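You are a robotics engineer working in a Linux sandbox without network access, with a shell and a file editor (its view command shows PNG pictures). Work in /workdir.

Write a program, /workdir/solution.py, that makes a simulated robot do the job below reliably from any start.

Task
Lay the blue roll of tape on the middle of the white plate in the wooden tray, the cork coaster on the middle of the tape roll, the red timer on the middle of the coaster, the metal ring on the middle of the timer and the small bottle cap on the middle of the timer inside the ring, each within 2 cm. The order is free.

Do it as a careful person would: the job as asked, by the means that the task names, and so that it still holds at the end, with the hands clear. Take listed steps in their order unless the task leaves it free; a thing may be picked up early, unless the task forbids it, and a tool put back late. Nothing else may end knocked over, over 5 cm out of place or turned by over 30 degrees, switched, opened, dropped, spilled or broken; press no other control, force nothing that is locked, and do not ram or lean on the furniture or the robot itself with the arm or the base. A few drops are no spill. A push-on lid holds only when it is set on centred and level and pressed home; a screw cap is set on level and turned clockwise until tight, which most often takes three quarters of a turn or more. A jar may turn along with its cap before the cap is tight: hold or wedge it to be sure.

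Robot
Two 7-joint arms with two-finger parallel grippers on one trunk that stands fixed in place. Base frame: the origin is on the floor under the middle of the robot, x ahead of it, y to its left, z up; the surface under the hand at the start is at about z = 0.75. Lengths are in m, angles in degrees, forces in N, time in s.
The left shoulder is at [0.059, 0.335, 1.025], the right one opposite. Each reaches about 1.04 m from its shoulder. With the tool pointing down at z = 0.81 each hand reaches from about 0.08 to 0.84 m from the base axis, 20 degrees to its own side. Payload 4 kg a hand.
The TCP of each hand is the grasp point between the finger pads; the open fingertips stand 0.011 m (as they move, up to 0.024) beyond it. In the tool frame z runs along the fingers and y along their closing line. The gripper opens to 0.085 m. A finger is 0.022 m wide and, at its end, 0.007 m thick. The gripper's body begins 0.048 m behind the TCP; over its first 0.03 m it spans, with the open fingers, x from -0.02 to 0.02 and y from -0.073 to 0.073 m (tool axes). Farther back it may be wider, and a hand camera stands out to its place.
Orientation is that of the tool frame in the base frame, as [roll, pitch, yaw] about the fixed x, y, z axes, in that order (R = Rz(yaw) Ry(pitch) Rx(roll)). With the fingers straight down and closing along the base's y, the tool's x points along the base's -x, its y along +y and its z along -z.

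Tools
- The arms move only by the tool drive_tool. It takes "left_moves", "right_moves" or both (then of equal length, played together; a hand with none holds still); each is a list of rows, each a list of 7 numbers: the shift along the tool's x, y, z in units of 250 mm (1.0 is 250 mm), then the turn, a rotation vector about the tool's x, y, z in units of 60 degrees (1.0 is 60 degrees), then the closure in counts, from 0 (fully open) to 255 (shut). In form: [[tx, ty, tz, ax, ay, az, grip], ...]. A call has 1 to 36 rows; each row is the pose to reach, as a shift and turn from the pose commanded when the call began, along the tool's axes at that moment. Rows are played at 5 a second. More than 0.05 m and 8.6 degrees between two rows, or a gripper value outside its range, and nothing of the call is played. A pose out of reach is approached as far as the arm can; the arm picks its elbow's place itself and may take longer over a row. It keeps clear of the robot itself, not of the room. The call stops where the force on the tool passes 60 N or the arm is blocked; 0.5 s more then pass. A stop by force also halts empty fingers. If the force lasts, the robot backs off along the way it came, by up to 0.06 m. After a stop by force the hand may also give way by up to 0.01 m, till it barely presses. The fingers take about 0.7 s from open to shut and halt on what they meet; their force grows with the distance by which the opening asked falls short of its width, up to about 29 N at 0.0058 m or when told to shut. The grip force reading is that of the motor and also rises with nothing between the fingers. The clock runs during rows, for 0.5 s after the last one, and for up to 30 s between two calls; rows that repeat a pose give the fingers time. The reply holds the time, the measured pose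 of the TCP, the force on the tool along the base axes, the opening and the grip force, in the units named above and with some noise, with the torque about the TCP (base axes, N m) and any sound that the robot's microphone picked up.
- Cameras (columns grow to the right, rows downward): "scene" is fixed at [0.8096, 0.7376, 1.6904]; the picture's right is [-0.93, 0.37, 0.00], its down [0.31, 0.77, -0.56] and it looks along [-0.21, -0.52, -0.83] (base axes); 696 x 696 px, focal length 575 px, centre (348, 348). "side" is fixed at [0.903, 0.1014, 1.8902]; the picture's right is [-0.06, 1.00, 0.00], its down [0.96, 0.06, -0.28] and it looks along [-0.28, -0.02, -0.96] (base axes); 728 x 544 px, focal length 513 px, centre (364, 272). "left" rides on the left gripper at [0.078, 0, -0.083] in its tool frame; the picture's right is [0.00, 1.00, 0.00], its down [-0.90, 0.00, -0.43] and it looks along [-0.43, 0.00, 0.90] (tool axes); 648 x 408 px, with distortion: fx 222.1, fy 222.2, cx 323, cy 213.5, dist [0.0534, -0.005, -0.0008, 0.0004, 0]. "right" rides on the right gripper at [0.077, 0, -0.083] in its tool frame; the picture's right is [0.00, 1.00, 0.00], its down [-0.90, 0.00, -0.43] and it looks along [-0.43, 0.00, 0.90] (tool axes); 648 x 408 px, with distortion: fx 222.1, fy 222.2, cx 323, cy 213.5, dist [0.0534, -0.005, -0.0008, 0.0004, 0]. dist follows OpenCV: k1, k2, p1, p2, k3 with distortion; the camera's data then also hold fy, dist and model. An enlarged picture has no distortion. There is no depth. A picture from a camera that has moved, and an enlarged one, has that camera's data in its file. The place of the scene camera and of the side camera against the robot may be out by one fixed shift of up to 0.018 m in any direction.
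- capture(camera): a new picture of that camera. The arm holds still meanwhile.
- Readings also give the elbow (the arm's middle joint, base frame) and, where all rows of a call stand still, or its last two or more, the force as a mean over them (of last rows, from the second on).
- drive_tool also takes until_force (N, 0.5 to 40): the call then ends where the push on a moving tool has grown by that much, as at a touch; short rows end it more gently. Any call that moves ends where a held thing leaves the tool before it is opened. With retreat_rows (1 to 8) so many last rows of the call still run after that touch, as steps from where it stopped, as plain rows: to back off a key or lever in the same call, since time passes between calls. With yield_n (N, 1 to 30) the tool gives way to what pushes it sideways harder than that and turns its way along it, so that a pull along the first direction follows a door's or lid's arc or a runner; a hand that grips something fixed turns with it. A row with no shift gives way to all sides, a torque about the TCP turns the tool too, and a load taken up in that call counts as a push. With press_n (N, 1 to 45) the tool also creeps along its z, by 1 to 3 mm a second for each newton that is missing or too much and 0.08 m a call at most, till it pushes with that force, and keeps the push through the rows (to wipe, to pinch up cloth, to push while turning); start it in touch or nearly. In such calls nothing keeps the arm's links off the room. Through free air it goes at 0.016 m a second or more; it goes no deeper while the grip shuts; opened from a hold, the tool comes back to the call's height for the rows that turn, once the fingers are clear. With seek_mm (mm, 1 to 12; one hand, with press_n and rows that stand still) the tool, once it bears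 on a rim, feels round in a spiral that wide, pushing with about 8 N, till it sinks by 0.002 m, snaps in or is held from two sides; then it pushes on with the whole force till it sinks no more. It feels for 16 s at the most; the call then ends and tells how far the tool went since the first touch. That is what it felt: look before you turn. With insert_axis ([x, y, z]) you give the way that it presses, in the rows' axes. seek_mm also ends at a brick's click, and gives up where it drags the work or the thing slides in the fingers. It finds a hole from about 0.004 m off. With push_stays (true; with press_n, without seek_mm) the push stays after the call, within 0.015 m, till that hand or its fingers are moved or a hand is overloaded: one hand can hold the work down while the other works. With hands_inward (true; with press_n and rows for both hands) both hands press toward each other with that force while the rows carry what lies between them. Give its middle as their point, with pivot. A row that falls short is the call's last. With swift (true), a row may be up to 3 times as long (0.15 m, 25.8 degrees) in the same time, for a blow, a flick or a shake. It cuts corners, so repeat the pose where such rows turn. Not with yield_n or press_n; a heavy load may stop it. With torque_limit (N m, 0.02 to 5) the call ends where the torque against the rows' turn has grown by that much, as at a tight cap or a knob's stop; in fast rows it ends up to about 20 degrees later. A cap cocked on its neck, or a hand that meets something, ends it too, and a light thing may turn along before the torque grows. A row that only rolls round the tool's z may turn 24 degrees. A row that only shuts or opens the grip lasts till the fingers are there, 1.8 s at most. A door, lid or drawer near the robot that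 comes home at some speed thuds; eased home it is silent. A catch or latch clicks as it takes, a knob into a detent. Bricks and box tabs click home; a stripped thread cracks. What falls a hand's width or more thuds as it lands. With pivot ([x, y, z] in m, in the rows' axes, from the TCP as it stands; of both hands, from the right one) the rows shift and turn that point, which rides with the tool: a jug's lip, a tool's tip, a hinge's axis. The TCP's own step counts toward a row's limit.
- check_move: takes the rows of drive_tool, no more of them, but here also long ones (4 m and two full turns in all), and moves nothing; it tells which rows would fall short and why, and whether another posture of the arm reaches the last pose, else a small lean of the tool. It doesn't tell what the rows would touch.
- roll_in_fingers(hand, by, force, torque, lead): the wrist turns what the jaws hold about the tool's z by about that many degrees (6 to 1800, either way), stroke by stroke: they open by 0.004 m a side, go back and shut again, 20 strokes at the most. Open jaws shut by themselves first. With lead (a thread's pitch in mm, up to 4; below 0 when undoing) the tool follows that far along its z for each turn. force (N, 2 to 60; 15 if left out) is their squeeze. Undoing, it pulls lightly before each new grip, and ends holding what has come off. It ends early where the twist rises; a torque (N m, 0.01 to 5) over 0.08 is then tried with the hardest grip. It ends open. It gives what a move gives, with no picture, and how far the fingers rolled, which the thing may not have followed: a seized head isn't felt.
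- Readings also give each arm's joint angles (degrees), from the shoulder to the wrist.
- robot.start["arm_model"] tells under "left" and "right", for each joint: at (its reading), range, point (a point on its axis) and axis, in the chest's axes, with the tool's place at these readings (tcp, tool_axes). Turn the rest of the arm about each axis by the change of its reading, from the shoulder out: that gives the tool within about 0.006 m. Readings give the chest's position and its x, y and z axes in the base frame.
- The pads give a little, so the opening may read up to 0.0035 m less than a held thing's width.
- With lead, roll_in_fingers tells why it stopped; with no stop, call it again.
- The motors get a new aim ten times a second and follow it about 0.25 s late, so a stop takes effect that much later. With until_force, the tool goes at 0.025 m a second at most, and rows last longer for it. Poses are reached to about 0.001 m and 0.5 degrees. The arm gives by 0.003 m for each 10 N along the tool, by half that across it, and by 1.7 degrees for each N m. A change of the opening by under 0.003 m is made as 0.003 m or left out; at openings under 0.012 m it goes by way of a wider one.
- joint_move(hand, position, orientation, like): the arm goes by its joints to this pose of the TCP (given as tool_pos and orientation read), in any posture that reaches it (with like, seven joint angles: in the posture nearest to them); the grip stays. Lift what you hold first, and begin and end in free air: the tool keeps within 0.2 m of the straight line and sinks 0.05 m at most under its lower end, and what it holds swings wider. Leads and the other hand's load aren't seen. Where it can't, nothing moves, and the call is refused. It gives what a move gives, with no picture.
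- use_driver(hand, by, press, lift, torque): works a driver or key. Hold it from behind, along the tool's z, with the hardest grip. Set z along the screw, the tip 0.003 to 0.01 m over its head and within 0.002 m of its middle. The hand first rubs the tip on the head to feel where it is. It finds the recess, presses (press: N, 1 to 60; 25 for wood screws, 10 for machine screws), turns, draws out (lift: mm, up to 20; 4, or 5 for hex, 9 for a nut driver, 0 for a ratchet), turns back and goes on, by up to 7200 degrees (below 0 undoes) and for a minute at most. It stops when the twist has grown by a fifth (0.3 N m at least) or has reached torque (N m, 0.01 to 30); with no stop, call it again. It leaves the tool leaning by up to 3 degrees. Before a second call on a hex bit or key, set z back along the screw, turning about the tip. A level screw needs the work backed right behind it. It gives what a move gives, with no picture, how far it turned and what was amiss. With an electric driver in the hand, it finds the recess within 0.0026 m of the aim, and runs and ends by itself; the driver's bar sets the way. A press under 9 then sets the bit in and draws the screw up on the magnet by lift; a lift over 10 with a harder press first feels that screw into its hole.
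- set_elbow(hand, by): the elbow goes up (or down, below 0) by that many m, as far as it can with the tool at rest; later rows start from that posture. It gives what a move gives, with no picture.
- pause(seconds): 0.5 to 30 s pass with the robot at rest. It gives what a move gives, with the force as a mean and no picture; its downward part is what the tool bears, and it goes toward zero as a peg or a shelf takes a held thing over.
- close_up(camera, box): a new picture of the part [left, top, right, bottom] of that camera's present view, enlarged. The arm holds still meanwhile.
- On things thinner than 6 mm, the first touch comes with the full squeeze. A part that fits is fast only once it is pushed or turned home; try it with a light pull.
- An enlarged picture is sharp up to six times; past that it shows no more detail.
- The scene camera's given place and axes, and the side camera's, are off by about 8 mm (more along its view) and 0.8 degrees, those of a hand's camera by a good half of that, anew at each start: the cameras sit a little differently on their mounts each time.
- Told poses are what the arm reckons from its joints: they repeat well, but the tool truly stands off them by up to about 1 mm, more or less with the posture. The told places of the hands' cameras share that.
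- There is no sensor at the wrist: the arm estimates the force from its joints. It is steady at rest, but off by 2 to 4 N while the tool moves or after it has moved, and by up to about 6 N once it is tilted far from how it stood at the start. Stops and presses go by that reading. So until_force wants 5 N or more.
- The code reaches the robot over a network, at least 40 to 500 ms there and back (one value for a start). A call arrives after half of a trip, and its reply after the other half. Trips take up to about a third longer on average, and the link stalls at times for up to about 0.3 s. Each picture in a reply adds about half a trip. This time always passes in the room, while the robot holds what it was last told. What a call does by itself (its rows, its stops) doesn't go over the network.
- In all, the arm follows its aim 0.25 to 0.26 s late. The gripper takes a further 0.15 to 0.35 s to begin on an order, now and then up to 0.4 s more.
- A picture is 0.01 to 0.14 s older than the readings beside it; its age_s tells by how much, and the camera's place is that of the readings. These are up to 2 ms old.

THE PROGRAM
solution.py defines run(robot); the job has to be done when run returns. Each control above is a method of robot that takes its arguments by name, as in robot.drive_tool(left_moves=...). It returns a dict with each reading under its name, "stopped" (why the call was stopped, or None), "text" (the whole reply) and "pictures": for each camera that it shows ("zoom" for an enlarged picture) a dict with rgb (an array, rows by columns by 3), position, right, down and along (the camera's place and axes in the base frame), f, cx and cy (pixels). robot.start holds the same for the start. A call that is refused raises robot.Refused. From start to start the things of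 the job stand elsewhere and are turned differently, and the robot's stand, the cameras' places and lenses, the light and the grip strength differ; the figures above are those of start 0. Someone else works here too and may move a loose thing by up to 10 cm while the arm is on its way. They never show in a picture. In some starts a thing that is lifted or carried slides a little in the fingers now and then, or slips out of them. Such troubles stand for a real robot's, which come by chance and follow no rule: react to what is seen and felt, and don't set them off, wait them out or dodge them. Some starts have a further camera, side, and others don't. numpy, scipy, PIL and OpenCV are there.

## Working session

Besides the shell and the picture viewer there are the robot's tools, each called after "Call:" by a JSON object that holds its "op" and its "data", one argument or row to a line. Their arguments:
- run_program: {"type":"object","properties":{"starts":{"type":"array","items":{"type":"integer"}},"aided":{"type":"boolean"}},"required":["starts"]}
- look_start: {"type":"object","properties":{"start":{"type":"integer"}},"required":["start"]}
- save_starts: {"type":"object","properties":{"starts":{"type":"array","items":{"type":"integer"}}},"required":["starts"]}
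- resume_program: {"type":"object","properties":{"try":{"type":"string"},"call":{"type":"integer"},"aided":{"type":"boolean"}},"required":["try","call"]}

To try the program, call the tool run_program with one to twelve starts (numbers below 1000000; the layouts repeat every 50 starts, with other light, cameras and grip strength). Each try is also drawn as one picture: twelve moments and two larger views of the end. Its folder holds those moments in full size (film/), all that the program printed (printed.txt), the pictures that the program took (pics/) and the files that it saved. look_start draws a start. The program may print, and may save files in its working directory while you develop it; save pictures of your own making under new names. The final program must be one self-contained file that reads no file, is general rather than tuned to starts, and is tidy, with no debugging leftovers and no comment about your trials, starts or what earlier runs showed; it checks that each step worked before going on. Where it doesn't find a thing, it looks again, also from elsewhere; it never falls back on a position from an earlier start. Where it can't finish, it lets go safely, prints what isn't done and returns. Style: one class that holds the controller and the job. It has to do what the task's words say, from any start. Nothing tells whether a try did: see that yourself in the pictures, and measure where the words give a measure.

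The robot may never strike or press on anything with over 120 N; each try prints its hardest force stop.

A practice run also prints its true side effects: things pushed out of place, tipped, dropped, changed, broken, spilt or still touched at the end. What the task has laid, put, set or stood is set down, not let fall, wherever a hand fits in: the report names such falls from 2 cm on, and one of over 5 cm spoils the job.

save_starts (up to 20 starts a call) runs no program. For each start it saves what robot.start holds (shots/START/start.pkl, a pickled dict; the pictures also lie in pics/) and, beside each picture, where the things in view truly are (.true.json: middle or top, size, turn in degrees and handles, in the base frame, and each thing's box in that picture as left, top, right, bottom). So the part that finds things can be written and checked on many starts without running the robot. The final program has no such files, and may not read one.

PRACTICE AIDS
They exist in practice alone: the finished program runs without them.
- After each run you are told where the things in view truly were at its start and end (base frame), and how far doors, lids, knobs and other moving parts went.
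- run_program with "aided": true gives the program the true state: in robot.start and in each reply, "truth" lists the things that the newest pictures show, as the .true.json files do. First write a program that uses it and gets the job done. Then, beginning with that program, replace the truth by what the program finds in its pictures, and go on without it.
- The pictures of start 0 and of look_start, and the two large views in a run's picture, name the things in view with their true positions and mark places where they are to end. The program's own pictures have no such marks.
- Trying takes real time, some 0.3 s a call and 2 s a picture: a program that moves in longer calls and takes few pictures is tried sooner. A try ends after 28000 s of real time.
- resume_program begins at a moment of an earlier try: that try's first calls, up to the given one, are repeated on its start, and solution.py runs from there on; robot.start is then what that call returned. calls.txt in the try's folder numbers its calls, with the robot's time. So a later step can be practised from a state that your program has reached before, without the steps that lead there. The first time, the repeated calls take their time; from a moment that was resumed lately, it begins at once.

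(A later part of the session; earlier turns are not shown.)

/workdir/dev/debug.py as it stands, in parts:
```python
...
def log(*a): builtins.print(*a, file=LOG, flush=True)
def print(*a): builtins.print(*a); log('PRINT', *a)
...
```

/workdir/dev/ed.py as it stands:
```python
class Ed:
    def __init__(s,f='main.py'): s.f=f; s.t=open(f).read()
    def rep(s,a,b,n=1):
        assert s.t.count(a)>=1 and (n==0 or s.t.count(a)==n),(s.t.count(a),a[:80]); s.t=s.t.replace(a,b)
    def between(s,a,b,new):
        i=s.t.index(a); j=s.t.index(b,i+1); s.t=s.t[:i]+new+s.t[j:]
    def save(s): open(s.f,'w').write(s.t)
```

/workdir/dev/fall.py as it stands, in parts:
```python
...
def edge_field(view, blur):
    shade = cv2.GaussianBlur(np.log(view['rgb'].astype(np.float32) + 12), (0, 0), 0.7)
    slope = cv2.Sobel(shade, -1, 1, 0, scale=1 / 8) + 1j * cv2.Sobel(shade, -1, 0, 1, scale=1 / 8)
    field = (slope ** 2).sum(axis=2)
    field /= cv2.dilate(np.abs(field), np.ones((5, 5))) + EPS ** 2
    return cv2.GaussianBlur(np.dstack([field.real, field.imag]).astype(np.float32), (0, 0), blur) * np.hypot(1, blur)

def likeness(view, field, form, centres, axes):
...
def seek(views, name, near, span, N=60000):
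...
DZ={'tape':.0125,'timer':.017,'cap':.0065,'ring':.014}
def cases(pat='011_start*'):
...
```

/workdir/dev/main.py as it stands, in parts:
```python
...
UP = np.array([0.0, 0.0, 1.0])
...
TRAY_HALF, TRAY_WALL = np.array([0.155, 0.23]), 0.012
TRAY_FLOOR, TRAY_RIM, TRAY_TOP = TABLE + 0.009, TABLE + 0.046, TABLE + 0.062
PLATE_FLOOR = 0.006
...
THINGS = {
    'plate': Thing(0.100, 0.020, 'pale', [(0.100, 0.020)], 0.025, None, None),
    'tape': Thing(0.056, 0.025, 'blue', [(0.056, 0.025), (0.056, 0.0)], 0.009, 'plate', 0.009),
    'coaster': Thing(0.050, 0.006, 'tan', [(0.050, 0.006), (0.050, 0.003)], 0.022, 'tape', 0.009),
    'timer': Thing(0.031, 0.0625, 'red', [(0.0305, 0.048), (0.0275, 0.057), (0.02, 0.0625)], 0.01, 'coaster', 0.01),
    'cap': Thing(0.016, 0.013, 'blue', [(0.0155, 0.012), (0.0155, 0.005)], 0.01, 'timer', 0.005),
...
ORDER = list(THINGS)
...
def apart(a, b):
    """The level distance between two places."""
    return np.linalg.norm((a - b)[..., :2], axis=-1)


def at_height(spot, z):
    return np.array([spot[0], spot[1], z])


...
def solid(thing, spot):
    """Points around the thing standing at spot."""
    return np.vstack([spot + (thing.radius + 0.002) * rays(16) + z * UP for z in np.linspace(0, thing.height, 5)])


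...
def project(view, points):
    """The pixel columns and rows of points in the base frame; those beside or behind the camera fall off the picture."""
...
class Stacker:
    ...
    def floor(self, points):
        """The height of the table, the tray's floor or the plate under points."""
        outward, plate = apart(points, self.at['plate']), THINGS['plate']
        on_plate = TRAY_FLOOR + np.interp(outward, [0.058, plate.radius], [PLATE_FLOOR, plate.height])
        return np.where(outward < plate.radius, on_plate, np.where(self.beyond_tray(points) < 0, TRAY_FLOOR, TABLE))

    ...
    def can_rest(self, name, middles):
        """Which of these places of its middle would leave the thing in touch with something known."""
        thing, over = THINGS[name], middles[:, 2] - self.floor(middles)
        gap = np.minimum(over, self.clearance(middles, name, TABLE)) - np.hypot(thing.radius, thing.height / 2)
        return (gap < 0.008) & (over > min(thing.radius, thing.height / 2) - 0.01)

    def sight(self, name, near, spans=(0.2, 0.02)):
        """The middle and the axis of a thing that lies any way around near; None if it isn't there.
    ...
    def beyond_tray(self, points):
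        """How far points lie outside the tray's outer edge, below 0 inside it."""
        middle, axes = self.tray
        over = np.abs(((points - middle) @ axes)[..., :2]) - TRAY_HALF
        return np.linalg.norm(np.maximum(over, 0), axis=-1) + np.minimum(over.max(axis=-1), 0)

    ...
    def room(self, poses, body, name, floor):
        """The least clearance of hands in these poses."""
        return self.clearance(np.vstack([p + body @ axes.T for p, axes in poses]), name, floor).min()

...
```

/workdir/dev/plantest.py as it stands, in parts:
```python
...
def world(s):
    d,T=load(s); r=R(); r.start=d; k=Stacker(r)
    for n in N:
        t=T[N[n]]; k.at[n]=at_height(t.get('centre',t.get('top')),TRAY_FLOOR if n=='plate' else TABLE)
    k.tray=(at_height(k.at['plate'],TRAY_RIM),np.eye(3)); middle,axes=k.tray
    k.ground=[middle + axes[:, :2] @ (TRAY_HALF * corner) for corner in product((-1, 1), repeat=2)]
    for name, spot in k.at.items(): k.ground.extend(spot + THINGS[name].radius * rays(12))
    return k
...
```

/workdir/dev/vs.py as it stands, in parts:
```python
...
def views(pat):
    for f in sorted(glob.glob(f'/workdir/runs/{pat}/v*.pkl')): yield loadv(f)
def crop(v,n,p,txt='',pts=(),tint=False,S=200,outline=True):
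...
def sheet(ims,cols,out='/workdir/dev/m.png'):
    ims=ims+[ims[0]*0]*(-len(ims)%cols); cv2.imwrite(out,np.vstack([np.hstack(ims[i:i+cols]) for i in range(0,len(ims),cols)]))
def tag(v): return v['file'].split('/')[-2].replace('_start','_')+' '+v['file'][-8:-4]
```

View /workdir/runs/013_start15/film.png

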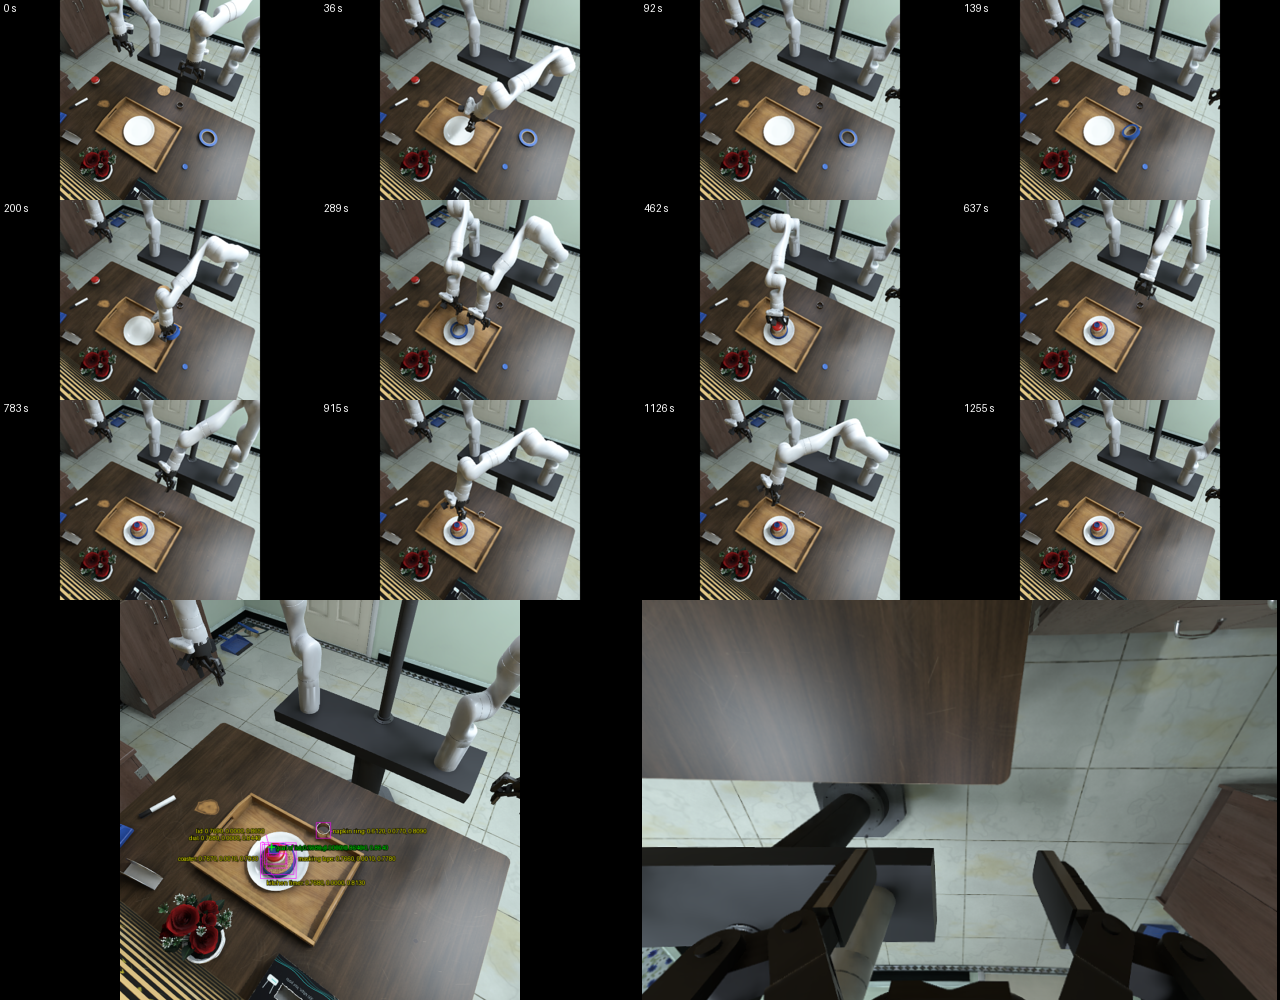

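```bash
cd /workdir/dev; grep -h -E 'SIGHT ring|seek|FORCED| v[0-9]+ .*ring' ../runs/013_start15/log.txt | cut -c1-150 | sed -n '/FORCED ring/,$p' | head -24; cat > g.py <<'E'
from vs import *
ims=[]
for v in views('013_start15'):
    t=v['T']['ring']
    if v['pose'] is not None and 'sight' in v['who'] and t is not None and t[2]>.79 and len(ims)<12:
        ims+=[crop(v,'ring',t,tag(v),outline=False)]
sheet(ims,6)
E
python3 g.py
```

```text
FORCED ring wall [0.6161 0.0685 0.8641]
     v77 inspect/inspect/look_at ring NO sc 0.37 sh 0.46 gr -0.5 err 152.0 -79.3 63.5 tilt 0
     seek 0.31 [0.6858 0.0204 0.7814] [ 0.9455 -0.189   0.2651]
     seek 0.28 [0.6869 0.0263 0.7872] [ 0.9596 -0.2808 -0.017 ]
SIGHT ring [0.6101 0.0697 0.9227] -> None true [0.612 0.077 0.809] 0 err None
     seek 0.28 [0.6817 0.017  0.7942] [ 0.9777 -0.0846  0.1921]
     seek 0.26 [0.6849 0.0195 0.7882] [ 0.9763 -0.2164  0.0043]
SIGHT ring [0.609 0.072 0.75 ] -> None true [0.612 0.077 0.809] 0 err None
     seek 0.32 [0.6847 0.0194 0.7842] [ 0.9403 -0.167   0.2965]
     seek 0.27 [0.6887 0.0303 0.7789] [-0.9441  0.3281 -0.0311]
SIGHT ring [0.598 0.085 0.75 ] -> None true [0.612 0.077 0.809] 0 err None
     seek 0.38 [0.6147 0.0756 0.8069] [ 0.0442  0.094  -0.9946]
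     seek 0.34 [0.6147 0.076  0.8061] [ 0.0163 -0.0364 -0.9992]
SIGHT ring [0.75 0.17 0.75] -> None true [0.612 0.077 0.809] 0 err None
     seek 0.29 [0.367  0.2194 0.7551] [ 0.9818  0.014  -0.1892]
     seek 0.26 [0.3675 0.2267 0.7544] [-0.9872 -0.0164  0.1589]
SIGHT ring [0.42 0.17 0.75] -> None true [0.612 0.077 0.809] 0 err None
     seek 0.37 [ 0.7996 -0.0485  0.7716] [-0.884   0.4085 -0.2274]
     seek 0.37 [ 0.7999 -0.0476  0.7698] [ 0.8916 -0.3882  0.233 ]
     v115 sight/sight/look_at ring NO sc 0.16 sh 0.13 gr -0.1 err 188.6 -104.7 -26.2 tilt 0
SIGHT ring [ 0.75 -0.17  0.75] -> (array([ 0.7999, -0.0476,  0.7698]), array([ 0.8916, -0.3882,  0.233 ])) true [0.612 0.077 0.809] 0 err [ 187.9 -124
     v116 inspect/inspect/look_at ring NO sc 0.38 sh 0.43 gr -0.6 err 152.3 -79.6 63.5 tilt 0
     seek 0.36 [ 0.7999 -0.0463  0.772 ] [-0.8516  0.4724 -0.2273]
     seek 0.35 [ 0.8014 -0.0467  0.7697] [ 0.8903 -0.3716  0.2631]
```

View /workdir/dev/m.png

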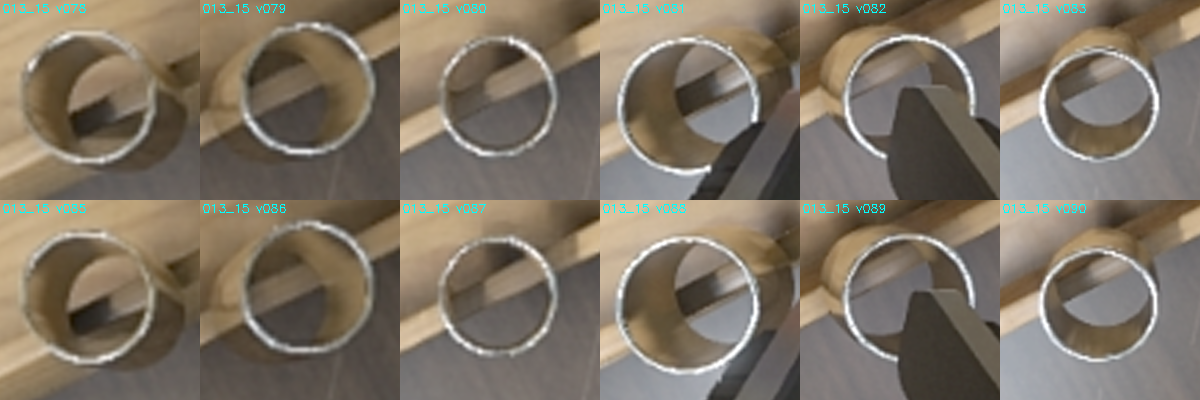

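```bash
cd /workdir/dev; cat > g.py <<'E'
from vs import *
ims=[]
import collections
seen=collections.Counter()
for pat in ['010*','011*','012*','013*']:
  for v in views(pat):
    t=v['T']['ring']; tl=v['tilt']['ring']
    if v['pose'] is None or t is None or v['held'] or 'ring' in v['at'] and not v['who'].endswith(('run/look_at','run')): continue
    if 'search' in v['who'] or 'calib' in v['who'] or 'survey' in v['who']: continue
    u,w=project(v,t)
    if not(40<u<600 and 30<w<330) or np.linalg.norm(t-v['position'])>.42: continue
    key=(tag(v).split()[0],tl)
    seen[key]+=1
    if seen[key]<=(6 if tl not in (0,180) else 2): ims+=[crop(v,'ring',t,tag(v)+f'\n{tl}',outline=False,S=150)]
print(seen)
sheet(ims[:48],8)
E
python3 g.py
```

```text
Counter({('013_15', 0): 64, ('012_5', 90): 31, ('011_5', 18): 17, ('013_12', 90): 17, ('011_2', 180): 13, ('011_7', 180): 13, ('011_4', 90): 12, ('013_4', 147): 8, ('013_11', 180): 6, ('011_3', 180): 5})
```

View /workdir/dev/m.png

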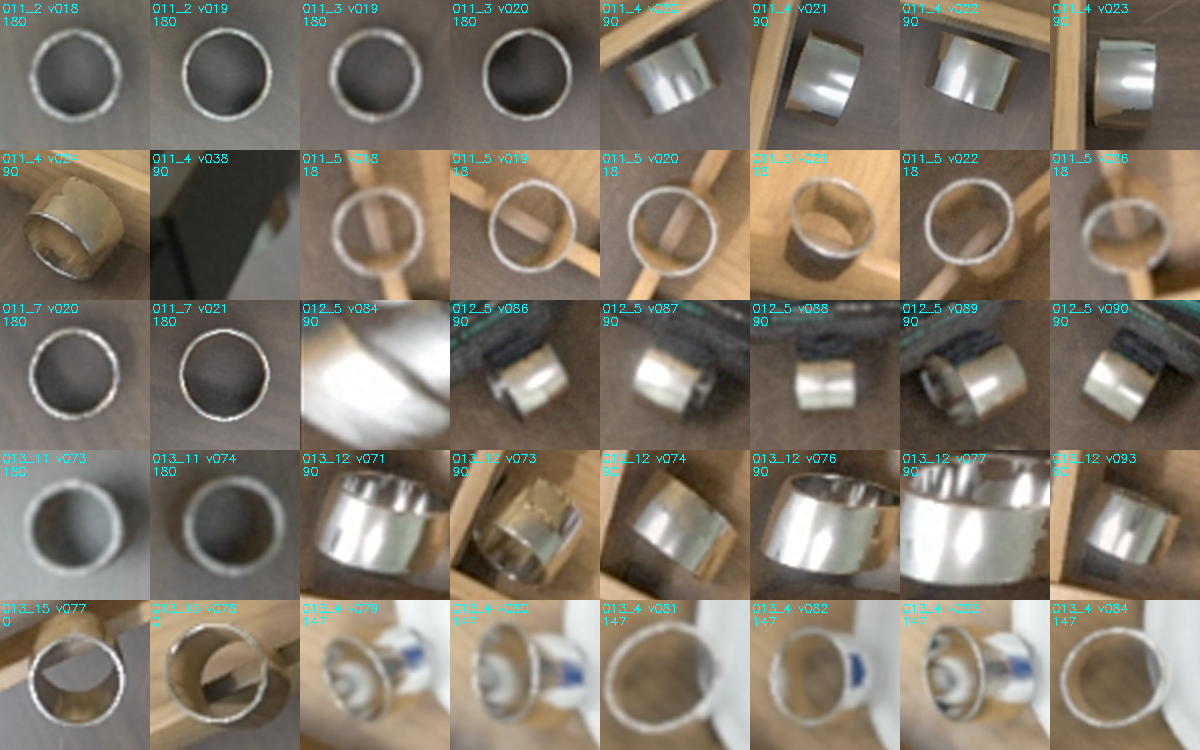

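```bash
cd /workdir/dev; cat > e.py <<'E'
from ed import Ed
e=Ed()
e.between("def edge_field(view):","def likeness(",'''def edge_field(view, lines):
    """An image of a tinted view's edges: along each, a unit vector at twice the angle across it.

    With lines, thin pale lines count as well, and more than edges.
    """
    shade = cv2.GaussianBlur(np.log(view['rgb'].astype(np.float32) + 12), (0, 0), 0.7)
    field = ((cv2.Sobel(shade, -1, 1, 0) + 1j * cv2.Sobel(shade, -1, 0, 1)) ** 2).sum(axis=2)
    field /= cv2.dilate(np.abs(field), np.ones((5, 5))) + 0.06
    if lines:
        xx, yy, xy = (cv2.Sobel(shade.min(axis=2), -1, *order) for order in ((2, 0), (0, 2), (1, 1)))
        bend = yy - xx - 2j * xy
        field += LW * bend / (np.abs(bend) + 1e-6) * np.clip(-(xx + yy) / LT - 0.2, 0, 1)
    return np.dstack([field.real, field.imag]) + 0 * view['image'][..., None]

LW, LT = 1.0, 0.5


''')
e.rep("[edge_field(view) for view in views]","[edge_field(view, name == 'ring') for view in views]")
e.rep("""        blurred = [cv2.GaussianBlur(field, (0, 0), blur) * float(np.hypot(1, blur)) for field in fields]
        edges, tint = np.hstack([
            np.mean([likeness(view, field, name, middles[k:k + 4000], axes[k:k + 4000])
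                     for view, field in zip(views, blurred)], axis=0) for k in range(0, len(middles), 4000)])
""","""        softened = [(dict(view, image=cv2.dilate(np.nan_to_num(view['image']), None, iterations=round(blur + 0.1))),
                     cv2.GaussianBlur(field, (0, 0), blur) * float(np.hypot(1, blur))) for view, field in zip(views, fields)]
        edges, tint = np.hstack([
            np.mean([likeness(*images, name, middles[k:k + 4000], axes[k:k + 4000]) for images in softened], axis=0)
            for k in range(0, len(middles), 4000)])
""")
e.between("    def can_rest(","    def sight(",'''    def can_rest(self, name, middles):
        """Which of these places of its middle would leave the thing on something known, and inside nothing."""
        thing, over = THINGS[name], middles[:, 2] - self.floor(middles)
        walls, *things = self.distances(middles, name, TRAY_FLOOR + PLATE_FLOOR)
        least, most = min(thing.radius, thing.height / 2), np.hypot(thing.radius, thing.height / 2)
        gap = np.min([over + 0.005, *things], axis=0)
        return (gap > least - 0.005) & (np.minimum(gap, walls) < most + 0.012)

''')
e.between("    def clearance(","    def room(",'''    def distances(self, points, name, floor):
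        """How far points, lowered from above, are from the tray's walls and from each thing that rises over floor."""
        across = np.abs((points - self.tray[0]) @ self.tray[1][:, 0])
        solids = [(np.abs(self.beyond_tray(points) + TRAY_WALL / 2) - TRAY_WALL / 2,
                   np.interp(across, [0.08, TRAY_HALF[0] - TRAY_WALL], [TRAY_TOP, TRAY_RIM]))]
        for other, spot in self.at.items():
            thing = THINGS[other]
            if other != name and spot[2] + thing.height > floor + 0.002 and (other != 'plate' or floor <= TRAY_FLOOR):
                solids.append((apart(points, spot) - thing.radius, spot[2] + thing.height))
        return [np.hypot(np.maximum(beside, 0), np.maximum(points[:, 2] - top, 0)) for beside, top in solids]

    def clearance(self, points, name, floor):
        return np.min(self.distances(points, name, floor), axis=0)

''')
e.save()
E
python3 e.py
cat > f4.py <<'E'
from vs import *
from plantest import world
from fall import cases,DZ
import time,re,sys
np.set_printoptions(precision=1,suppress=True,linewidth=170)
def sets(which):
    for r,n,sel in cases():
        if n in which: yield int(r),n,[sel[1]]+sel[3:][:1]+sel[4:][-1:]
    for d in sorted(glob.glob('/workdir/runs/01[2-9]_*')):
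        s=int(d.split('start')[-1]); grp=[]; seen={}
        for v in views(d.split('/')[-1]):
            if 'sight' not in v['who']: grp=[]; continue
            grp.append(v)
            if len(grp)==3:
                n=[m for m in ORDER if m not in v['at']][:1]; g,grp=grp,[]
                if not n or n[0] not in which: continue
                n=n[0]; T=v['T'][n]
                if T is None or apart(T,v['position'])>.2: continue
                key=(n,tuple(T.round(2))); seen[key]=seen.get(key,0)+1
                if seen[key]<=2: yield s,n,g
def test(which):
  rng=np.random.default_rng(1)
  for s,n,sel in sets(which):
    T=sel[0]['T'][n]+UP*DZ[n]
    K=world(s); K.at={o:p for o,p in sel[0]['at'].items() if o!=n}
    use=[dict(v,hidden=v['hidden']+[solid(THINGS[o],p) for o,p in v['at'].items() if o not in (n,'plate')]) for v in sel]
    t0=time.time()
    sc,c,a=seek(use,n,at_height(T+rng.uniform(-.08,.08,3),.815),np.array([.2,.2,.065]),K.can_rest); o='%.2f %3.0f'%(sc,1e3*np.linalg.norm(c-a*.014*(n=='timer')-T))
    fs,fc,_=seek(use,n,at_height(T,.815),np.array([.2,.2,.065]),lambda n,m:K.can_rest(n,m)&(apart(m,T)>2*THINGS[n].radius))
    sc,c,a=seek(use,n,at_height(T,np.clip(T[2],.77,.86))+.005,np.array([.02,.02,.02]),K.can_rest)
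    print(tag(sel[0]).ljust(12),n,'wide',o,'false %.2f'%fs,(fc*100),'| fine %.2f'%sc,'err',(c-a*.014*(n=='timer')-T)*1e3,'tilt %.0f'%np.degrees(np.arccos(a[2])),sel[0]['tilt'][n],flush=True)
if __name__=='__main__':
    for x in sys.argv[2:]: exec(x,main.__dict__)
    test(sys.argv[1].split(','))
E
(timeout 560 python3 f4.py ring 'LW=0' > o1.txt &  timeout 560 python3 f4.py ring 'LW=1' > o2.txt; wait); cat o1.txt o2.txt
```

```text
011_2 v019   ring wide 0.44   1 false 0.29 [34.8  5.4 77.1] | fine 0.43 err [-0.1 -0.5 -0.5] tilt 179 180
011_3 v020   ring wide 0.47   3 false 0.23 [ 60.4 -12.   78.9] | fine 0.47 err [ 0.7 -2.2 -2.2] tilt 175 180
011_4 v021   ring wide 0.46   3 false 0.28 [61.2  1.1 78.7] | fine 0.46 err [ 1.1  1.7 -0.9] tilt 87 90
011_5 v019   ring wide 0.44   1 false 0.22 [62.4  3.2 80.3] | fine 0.44 err [-0.1 -0.4  0.7] tilt 161 18
011_7 v021   ring wide 0.44   1 false 0.27 [39.8 -5.  77.8] | fine 0.41 err [0.9 0.6 1. ] tilt 1 180
012_5 v086   ring wide 0.41 135 false 0.41 [102.9  33.3  78.4] | fine 0.29 err [  0.8  -3.8 -17.8] tilt 79 90
012_5 v089   ring wide 0.35 137 false 0.35 [102.9  33.6  78.3] | fine 0.35 err [-0.1 -0.1 -2.3] tilt 91 90
013_11 v073  ring wide 0.48   8 false 0.30 [64.6 14.9 80.1] | fine 0.47 err [ 4.  -4.4 -4.5] tilt 164 180
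013_11 v076  ring wide 0.49  10 false 0.31 [60.8 13.8 78.5] | fine 0.49 err [ 1.7 -1.  -8.8] tilt 175 180
013_12 v072  ring wide 0.43   2 false 0.30 [ 64.3 -18.2  79.5] | fine 0.43 err [ 1.1 -1.1 -1.8] tilt 90 90
013_12 v095  ring wide 0.39   3 false 0.30 [ 64.6 -18.4  79.3] | fine 0.39 err [-0.2 -2.1  1.4] tilt 92 90
013_12 v100  ring wide 0.35   3 false 0.21 [75.9 -8.1 78.6] | fine 0.35 err [ 0.7  0.7 -3.1] tilt 93 90
013_12 v103  ring wide 0.41   6 false 0.17 [53.5 18.6 76.3] | fine 0.41 err [ 0.9 -0.4 -4.4] tilt 88 90
013_15 v078  ring wide 0.32   3 false 0.31 [68.6  2.1 78.3] | fine 0.33 err [ 2.5 -0.5 -2.8] tilt 176 0
013_15 v081  ring wide 0.37   6 false 0.37 [62.  14.8 77.6] | fine 0.37 err [-0.9  0.6 -5.5] tilt 8 0
013_4 v080   ring wide 0.38   4 false 0.33 [65.1 -3.  78.9] | fine 0.38 err [-0.2  1.8 -5.2] tilt 37 147
013_4 v083   ring wide 0.41   4 false 0.30 [65.2 -2.7 78.5] | fine 0.40 err [ 0.9  3.5 -4.7] tilt 38 147
011_2 v019   ring wide 0.88   1 false 0.51 [34.5  5.3 76.8] | fine 0.88 err [-0.7 -0.1 -1.9] tilt 3 180
011_3 v020   ring wide 0.94   3 false 0.46 [37.2  3.2 75.8] | fine 0.94 err [ 0.3 -1.5 -1.8] tilt 4 180
011_4 v021   ring wide 0.76   3 false 0.43 [ 39.6 -12.2  76.7] | fine 0.76 err [ 0.8  2.4 -1. ] tilt 88 90
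011_5 v019   ring wide 0.78   1 false 0.42 [62.6  3.2 80.3] | fine 0.78 err [ 0.8 -0.3 -0.6] tilt 23 18
011_7 v021   ring wide 0.88   1 false 0.54 [38.2  5.  76.2] | fine 0.88 err [ 0.2 -0.1 -1.7] tilt 177 180
012_5 v086   ring wide 0.73 137 false 0.73 [103.2  33.1  78.4] | fine 0.47 err [-3.8 -9.1 11.5] tilt 84 90
012_5 v089   ring wide 0.61 138 false 0.61 [103.2  33.4  78.3] | fine 0.63 err [ 0.   0.3 -1.5] tilt 91 90
013_11 v073  ring wide 0.87   6 false 0.56 [64.9 15.2 80. ] | fine 0.87 err [-2.8 -2.3 -3. ] tilt 11 180
013_11 v076  ring wide 1.01   5 false 0.52 [33.8 12.3 75.5] | fine 1.00 err [-0.5 -1.9 -3.6] tilt 4 180
013_12 v072  ring wide 0.72   2 false 0.57 [ 77.2 -11.3  78.9] | fine 0.72 err [ 1.  -1.2 -0.9] tilt 89 90
013_12 v095  ring wide 0.70   2 false 0.53 [ 77.9 -11.6  77.6] | fine 0.69 err [ 0.3 -1.5 -0.1] tilt 90 90
013_12 v100  ring wide 0.56   6 false 0.33 [76.3 -5.8 79.2] | fine 0.56 err [ 0.3  1.  -5.5] tilt 90 90
013_12 v103  ring wide 0.64   6 false 0.26 [68.6 -5.7 78.7] | fine 0.64 err [ 1.2  1.  -6. ] tilt 89 90
013_15 v078  ring wide 0.73   3 false 0.53 [68.6  2.2 78.3] | fine 0.74 err [ 1.1  0.3 -3.1] tilt 175 0
013_15 v081  ring wide 0.76   4 false 0.53 [60.  14.5 77.4] | fine 0.75 err [-0.6 -0.3 -3.3] tilt 176 0
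013_4 v080   ring wide 0.69   4 false 0.55 [65.4 -3.3 78.6] | fine 0.69 err [-0.   0.8 -3.2] tilt 38 147
013_4 v083   ring wide 0.71   5 false 0.50 [78.7  5.2 78.6] | fine 0.71 err [ 0.5  2.6 -3.6] tilt 143 147
```

```bash
cd /workdir/dev; (timeout 560 python3 f4.py ring 'LW=2;LT=1.0' > o1.txt &  timeout 560 python3 f4.py ring 'LW=1.5;LT=0.3' > o2.txt; wait); paste <(cut -c1-43 o1.txt) <(cut -c18-43 o2.txt) <(cut -d'|' -f2 o1.txt)
```

```text
011_2 v019   ring wide 1.25   2 false 0.55 	 wide 1.22   2 false 0.71 	 fine 1.25 err [-0.4 -0.9 -2.6] tilt 174 180
011_3 v020   ring wide 1.34   2 false 0.54 	 wide 1.26   3 false 0.67 	 fine 1.34 err [ 0.  -0.6 -2.6] tilt 174 180
011_4 v021   ring wide 0.92   3 false 0.52 	 wide 0.99   3 false 0.62 	 fine 0.92 err [ 0.9  2.2 -1.6] tilt 88 90
011_5 v019   ring wide 0.91   4 false 0.50 	 wide 1.10   1 false 0.58 	 fine 0.90 err [ 1.4  0.2 -1.6] tilt 28 18
011_7 v021   ring wide 1.24   2 false 0.70 	 wide 1.23   1 false 0.73 	 fine 1.25 err [ 0.4  0.1 -2.4] tilt 4 180
012_5 v086   ring wide 1.10 137 false 1.10 	 wide 1.02 137 false 1.03 	 fine 0.47 err [-3.4 -9.5 11.8] tilt 96 90
012_5 v089   ring wide 0.83 139 false 0.83 	 wide 0.80 138 false 0.80 	 fine 0.66 err [ 0.2  0.2 -1.5] tilt 91 90
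013_11 v073  ring wide 1.10   7 false 0.55 	 wide 1.24   5 false 0.79 	 fine 1.10 err [-3.2 -1.4 -6.2] tilt 165 180
013_11 v076  ring wide 1.29   6 false 0.50 	 wide 1.39   4 false 0.82 	 fine 1.29 err [-0.6 -0.7 -5.3] tilt 5 180
013_12 v072  ring wide 0.86   2 false 0.65 	 wide 0.93   2 false 0.76 	 fine 0.86 err [ 0.8 -1.4  0.3] tilt 91 90
013_12 v095  ring wide 0.77   1 false 0.66 	 wide 0.96   2 false 0.71 	 fine 0.77 err [-0.1 -1.3 -0. ] tilt 89 90
013_12 v100  ring wide 0.60   7 false 0.40 	 wide 0.78   6 false 0.48 	 fine 0.60 err [ 0.7  2.1 -6.6] tilt 89 90
013_12 v103  ring wide 0.66   6 false 0.33 	 wide 0.89   7 false 0.38 	 fine 0.66 err [ 1.1  0.9 -5.8] tilt 92 90
013_15 v078  ring wide 1.01   3 false 0.69 	 wide 1.04   3 false 0.72 	 fine 1.01 err [ 1.1  0.9 -3.6] tilt 4 0
013_15 v081  ring wide 1.06   4 false 0.71 	 wide 1.03   3 false 0.76 	 fine 1.05 err [ 0.  -0.3 -4.2] tilt 5 0
013_4 v080   ring wide 0.75   8 false 0.52 	 wide 1.01   3 false 0.79 	 fine 0.74 err [ 1.4  1.1 -7.1] tilt 24 147
013_4 v083   ring wide 0.75   4 false 0.44 	 wide 0.99   4 false 0.73 	 fine 0.74 err [ 0.8  2.3 -2.7] tilt 143 147
```

```bash
cd /workdir/dev; cat > e.py <<'E'
from ed import Ed
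e=Ed()
e.rep("""    edges = np.nansum(match, axis=1) / np.maximum((weight * np.isfinite(match)).sum(axis=1), 0.7 * weight.sum(axis=1))
""","""    edges = np.nansum(match, axis=1) / np.maximum((weight * np.isfinite(match)).sum(axis=1), 0.7 * weight.sum(axis=1))
    if KB:
        bearing = np.exp(1j * np.r_[np.tile(np.arange(16) * np.pi / 8, len(look.edges)), np.repeat([-np.pi / 2, np.pi / 2], 3)])
        edges -= KB * np.abs(np.nansum((match - weight * edges[:, None]) * bearing, axis=1)) / weight.sum(axis=1)
""")
e.rep("LW, LT = 1.0, 0.5","LW, LT, KB = 1.0, 0.5, 0")
e.save()
E
python3 e.py; (timeout 560 python3 f4.py ring 'KB=1' > o1.txt &  timeout 560 python3 f4.py ring 'KB=2' > o2.txt; wait); paste <(cut -c1-43 o1.txt) <(cut -c18-43 o2.txt) <(cut -d'|' -f2 o1.txt)
```

```text
011_2 v019   ring wide 0.80   1 false 0.41 	 wide 0.74   1 false 0.32 	 fine 0.81 err [-0.2  0.1 -1.2] tilt 3 180
011_3 v020   ring wide 0.87   2 false 0.34 	 wide 0.81   1 false 0.31 	 fine 0.87 err [-0.  -1.7 -1.1] tilt 177 180
011_4 v021   ring wide 0.69   2 false 0.36 	 wide 0.66   2 false 0.31 	 fine 0.68 err [ 0.6  1.9 -0.2] tilt 91 90
011_5 v019   ring wide 0.69   1 false 0.35 	 wide 0.64   1 false 0.18 	 fine 0.70 err [0.1 0.  0.5] tilt 23 18
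011_7 v021   ring wide 0.77   2 false 0.36 	 wide 0.72   2 false 0.26 	 fine 0.78 err [ 0.9  0.9 -0.8] tilt 3 180
012_5 v086   ring wide 0.62 137 false 0.62 	 wide 0.55 137 false 0.56 	 fine 0.37 err [1.6 0.  1.2] tilt 90 90
012_5 v089   ring wide 0.53 136 false 0.53 	 wide 0.49 137 false 0.48 	 fine 0.42 err [ 2.4 -4.1 -7.5] tilt 103 90
013_11 v073  ring wide 0.79   3 false 0.45 	 wide 0.75   7 false 0.39 	 fine 0.79 err [ 2.2 -4.2 -3.9] tilt 165 180
013_11 v076  ring wide 0.94   3 false 0.43 	 wide 0.88   3 false 0.32 	 fine 0.93 err [-0.1 -0.8 -3.3] tilt 178 180
013_12 v072  ring wide 0.65   2 false 0.45 	 wide 0.58   3 false 0.42 	 fine 0.64 err [ 1.2 -0.9 -1.7] tilt 88 90
013_12 v095  ring wide 0.61   2 false 0.42 	 wide 0.54   2 false 0.33 	 fine 0.62 err [ 0.  -1.7 -0.2] tilt 91 90
013_12 v100  ring wide 0.43   1 false 0.21 	 wide 0.38   1 false 0.10 	 fine 0.43 err [-0.1 -1.2  0.6] tilt 92 90
013_12 v103  ring wide 0.51   4 false 0.14 	 wide 0.46   1 false 0.10 	 fine 0.51 err [ 0.5 -0.6 -2.3] tilt 92 90
013_15 v078  ring wide 0.54   4 false 0.42 	 wide 0.49   8 false 0.37 	 fine 0.54 err [-1.5  2.2 -2.3] tilt 163 0
013_15 v081  ring wide 0.61   5 false 0.43 	 wide 0.54   6 false 0.31 	 fine 0.61 err [-0.7  0.2 -5.4] tilt 8 0
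013_4 v080   ring wide 0.62   5 false 0.45 	 wide 0.57   5 false 0.37 	 fine 0.61 err [-0.8  1.3 -4.6] tilt 36 147
013_4 v083   ring wide 0.64   5 false 0.38 	 wide 0.57   6 false 0.26 	 fine 0.64 err [-1.1  0.9 -4.3] tilt 35 147
```

```bash
cd /workdir/runs; for s in 12 4 11; do echo == $s; grep -h -E 'SIGHT|CLASP|FORCED|bare|PRINT|PICK' 013_start$s/log.txt | sed -e 's/array//g' | cut -c1-190; done
```

```text
== 12
PICK tape {'left': 1} 35 -77 -37 [0.3934 0.2332 0.75  ] [ 0.7299 -0.1748  0.765 ]
FORCED tape wall [0.5371 0.0579 0.834 ]
PRINT Setback: the tape is not in the fingers
SIGHT tape [0.5734 0.0892 0.8936] -> (([0.5596, 0.0639, 0.7907]), ([-0.4677,  0.2444,  0.8494])) true [0.56  0.066 0.79 ] 33 err [-0.4 -2.1  0.7]
CLASP tape ['left'] 0.018 0.039999999999999994 head -30 lean 30 roll -1 [0.5757 0.1084 0.8056] land (0, ([0.    , 0.047 , 0.0303]))
     bare True [0.42 0.15 0.75]
PICK tape {'left': 1} 35 -72 -37 [0.42 0.15 0.75] [ 0.7299 -0.1748  0.765 ]
PICK coaster {'left': 1, 'right': -1} 25 35 -2 [ 0.4253 -0.1657  0.75  ] [ 0.7307 -0.1737  0.79  ]
PICK timer {'right': 0} 10 -13 14 [ 0.5058 -0.4367  0.75  ] [ 0.7319 -0.1728  0.796 ]
PRINT Setback: the timer is not in the fingers
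SIGHT timer [ 0.5031 -0.4364  0.8612] -> (([ 0.5086, -0.4315,  0.7812]), ([0., 0., 1.])) true [ 0.509 -0.431  0.767] 0 err [-0.4 -0.5  0.2]
PICK timer {'right': 0} 10 18 14 [ 0.5086 -0.4315  0.75  ] [ 0.7321 -0.1728  0.796 ]
PICK cap {'left': 0} 35 -13 -37 [0.7633 0.1773 0.75  ] [ 0.7327 -0.1735  0.8585]
FORCED cap wall [0.7536 0.0324 0.8529]
PRINT Setback: the cap is not in the fingers
SIGHT cap [0.7462 0.0353 0.9101] -> (([0.7025, 0.0041, 0.7655]), ([0., 0., 1.])) true [0.702 0.006 0.765] 0 err [ 0.5 -1.9  0.5]
PICK cap {'right': 0} 30 88 14 [0.7025 0.0041 0.759 ] [ 0.7326 -0.1733  0.8585]
PICK ring {'right': 0} 30 36 13 [ 0.5059 -0.0179  0.75  ] [ 0.7333 -0.1735  0.8585]
FORCED ring wall [ 0.5922 -0.0784  0.857 ]
PRINT Setback: the ring is not in the fingers
SIGHT ring [ 0.5869 -0.0811  0.9157] -> None true [0.621 0.021 0.782] 90 err None
SIGHT ring [0.338 0.637 0.75 ] -> None true [0.621 0.021 0.782] 90 err None
SIGHT ring [ 0.985 -0.172  0.75 ] -> None true [0.621 0.021 0.782] 90 err None
SIGHT ring [ 0.75 -0.17  0.75] -> (([0.6207, 0.019 , 0.7834]), ([-0.9865,  0.1581,  0.0428])) true [0.621 0.021 0.782] 90 err [-0.3 -2.   1.4]
CLASP ring ['right'] 0.028 0.05 head 81 lean 20 roll -2 [0.6203 0.0106 0.8062] land (15, ([-0.0063,  0.    ,  0.0464]))
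     bare True [0.63 0.12 0.75]
PICK ring {'left': 0} 35 -21 -37 [0.63 0.12 0.75] [ 0.7333 -0.1735  0.8585]
SIGHT ring [0.63 0.12 0.75] -> (([0.633 , 0.1348, 0.7675]), ([ 0.9931, -0.108 ,  0.0452])) true [0.632 0.135 0.773] 90 err [ 1.  -0.2 -5.5]
CLASP ring ['left'] 0.046 0.068 head -7 lean -10 roll 9 [0.6355 0.1365 0.7802] land (55, ([-0.0108, -0.    ,  0.0292]))
     bare True [0.57 0.21 0.75]
PICK ring {'left': 0} 35 -14 -37 [0.57 0.21 0.75] [ 0.7333 -0.1735  0.8585]
PICK ring {'left': 0} 35 -15 -37 [0.5596 0.2031 0.75  ] [ 0.7333 -0.1735  0.8585]
PRINT The stack is complete.
== 4
PICK tape {'left': 1} 20 -1 -27 [0.5359 0.3232 0.75  ] [0.731  0.0011 0.765 ]
FORCED tape wall [0.5923 0.2329 0.834 ]
PRINT Setback: the tape is not in the fingers
SIGHT tape [0.5942 0.2803 0.8943] -> (([0.5937, 0.2435, 0.7936]), ([-0.2813,  0.5211,  0.8058])) true [0.593 0.242 0.793] 37 err [0.7 1.5 0.6]
CLASP tape ['left'] 0.018 0.039999999999999994 head -60 lean 30 roll 1 [0.6308 0.2738 0.8067] land (-5, ([0.0014, 0.047 , 0.0297]))
     bare False [0.45 0.03 0.75]
     bare False [0.45 0.   0.75]
     bare True [ 0.48 -0.03  0.75]
PICK tape {'right': 1} 20 36 27 [ 0.48 -0.03  0.75] [0.731  0.0011 0.765 ]
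PICK coaster {'left': 1, 'right': -1} 15 -15 0 [ 0.471  -0.2895  0.75  ] [0.7305 0.0008 0.79  ]
PICK timer {'right': 0} 20 -12 27 [ 0.5133 -0.4268  0.75  ] [0.7297 0.0007 0.796 ]
FORCED timer wall [ 0.6236 -0.2092  0.834 ]
PRINT Setback: the timer is not in the fingers
SIGHT timer [ 0.6208 -0.2094  0.8948] -> (([ 0.6267, -0.1352,  0.7895]), ([-0.056 ,  0.9984, -0.0126])) true [ 0.627 -0.153  0.79 ] 90 err [ 0.5  3.8 -0.3]
CLASP timer ['right'] 0.0625 0.08449999999999999 head 3 lean 10 roll 1 [ 0.625  -0.1352  0.7993] land (15, ([-0.0026,  0.    ,  0.0406]))
     bare True [ 0.48 -0.15  0.75]
PICK timer {'right': 0} 20 24 27 [ 0.48 -0.15  0.75] [0.7299 0.0006 0.796 ]
SIGHT timer [ 0.48 -0.15  0.75] -> (([ 0.4803, -0.1475,  0.7804]), ([-0.1565,  0.9875, -0.0205])) true [ 0.482 -0.164  0.781] 90 err [ 0.5  2.7 -0.3]
CLASP timer ['right'] 0.062 0.08399999999999999 head 99 lean -30 roll -6 [ 0.4804 -0.1424  0.789 ] land (55, ([-0.0082,  0.    ,  0.0402]))
     bare True [ 0.48 -0.03  0.75]
PICK timer {'right': 0} 20 36 27 [ 0.48 -0.03  0.75] [0.7299 0.0006 0.796 ]
PICK cap {'left': 0} 30 1 -27 [0.7714 0.351  0.75  ] [ 0.727  -0.0015  0.8585]
FORCED cap wall [0.7559 0.2187 0.8516]
PRINT Setback: the cap is not in the fingers
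SIGHT cap [0.7494 0.2196 0.9089] -> (([0.757 , 0.1624, 0.7655]), ([0., 0., 1.])) true [0.756 0.161 0.765] 180 err [1.  1.4 0.5]
PICK cap {'left': 0} 30 46 -27 [0.757  0.1624 0.759 ] [ 0.7268 -0.0015  0.8585]
PICK ring {'left': 0} 30 -72 -27 [0.4245 0.1526 0.75  ] [ 0.7287 -0.0024  0.8585]
FORCED ring wall [0.5967 0.067  0.8676]
PRINT Setback: the ring is not in the fingers
SIGHT ring [0.5922 0.0717 0.9267] -> (([0.6432, 0.0801, 0.779 ]), ([-0.5168,  0.3467,  0.7827])) true [0.642 0.077 0.783] 147 err [ 1.2  3.1 -4. ]
CLASP ring ['left'] 0.046 0.068 head -31 lean 30 roll 2 [0.6378 0.0839 0.7904] land (-5, ([0.0011, 0.    , 0.0284]))
     bare True [0.51 0.09 0.75]
PICK ring {'left': 0} 30 -29 -27 [0.51 0.09 0.75] [ 0.7287 -0.0025  0.8585]
PRINT The stack is complete.
== 11
PICK tape {'left': 1} 10 25 -4 [0.5096 0.5455 0.75  ] [0.7308 0.1077 0.765 ]
FORCED tape wall [0.6201 0.3273 0.834 ]
PRINT Setback: the tape is not in the fingers
SIGHT tape [0.6096 0.3731 0.8935] -> (([0.6058, 0.3698, 0.7909]), ([-0.0229,  0.5565,  0.8306])) true [0.605 0.37  0.792] 35 err [ 0.8 -0.2 -1.1]
CLASP tape ['left'] 0.018 0.039999999999999994 head 90 lean 0 roll 1 [0.6524 0.3701 0.808 ] land (30, ([-0.008 , -0.047 ,  0.0301]))
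     bare True [0.48 0.48 0.75]
PICK tape {'left': 1} 10 19 -4 [0.48 0.48 0.75] [0.7308 0.1077 0.765 ]
PICK coaster {'left': 1, 'right': -1} 20 -3 -3 [ 0.4679 -0.1475  0.75  ] [0.7289 0.1073 0.79  ]
PICK timer {'right': 0} 30 5 34 [ 0.6286 -0.2848  0.75  ] [0.7273 0.108  0.796 ]
FORCED timer wall [ 0.666  -0.1347  0.834 ]
PRINT Setback: the timer is not in the fingers
SIGHT timer [ 0.6616 -0.1359  0.8951] -> (([ 0.6756, -0.2265,  0.7805]), ([-0.0409, -0.9991,  0.0114])) true [ 0.675 -0.209  0.781] 90 err [ 1.1 -3.5 -0.7]
CLASP timer ['right'] 0.062 0.08399999999999999 head 88 lean 50 roll 2 [ 0.675  -0.2342  0.7869] land (-30, ([ 0.005 , -0.    ,  0.0446]))
     bare True [ 0.54 -0.21  0.75]
PICK timer {'right': 0} 30 15 34 [ 0.54 -0.21  0.75] [0.7275 0.1077 0.796 ]
PICK cap {'left': 0} 30 10 -19 [0.7669 0.4591 0.75  ] [0.7283 0.1083 0.8585]
FORCED cap wall [0.7555 0.3319 0.8507]
PRINT Setback: the cap is not in the fingers
SIGHT cap [0.7485 0.3319 0.908 ] -> (([0.7548, 0.3313, 0.8154]), ([-0.0894,  0.198 ,  0.9761])) true [0.756 0.332 0.818] 0 err [-1.2 -0.7 -2.6]
CLASP cap ['left'] 0.032 0.054 head -1 lean 10 roll 11 [0.7514 0.3352 0.8346] land (5, ([-0.0017, -0.    ,  0.0264]))
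     bare True [0.72 0.42 0.75]
PICK cap {'left': 0} 30 -38 -19 [0.72 0.42 0.75] [0.7265 0.1082 0.8585]
PICK ring {'left': 0} 30 -13 -19 [0.5307 0.3555 0.75  ] [0.7276 0.108  0.8585]
FORCED ring wall [0.5698 0.3047 0.8456]
PRINT Setback: the ring is not in the fingers
SIGHT ring [0.5638 0.306  0.9044] -> (([0.4871, 0.2972, 0.764 ]), ([0., 0., 1.])) true [0.488 0.298 0.764] 180 err [-0.9 -0.8  0. ]
PICK ring {'left': 0} 30 -50 -19 [0.4871 0.2972 0.75  ] [0.7276 0.108  0.8585]
PRINT The stack is complete.
```

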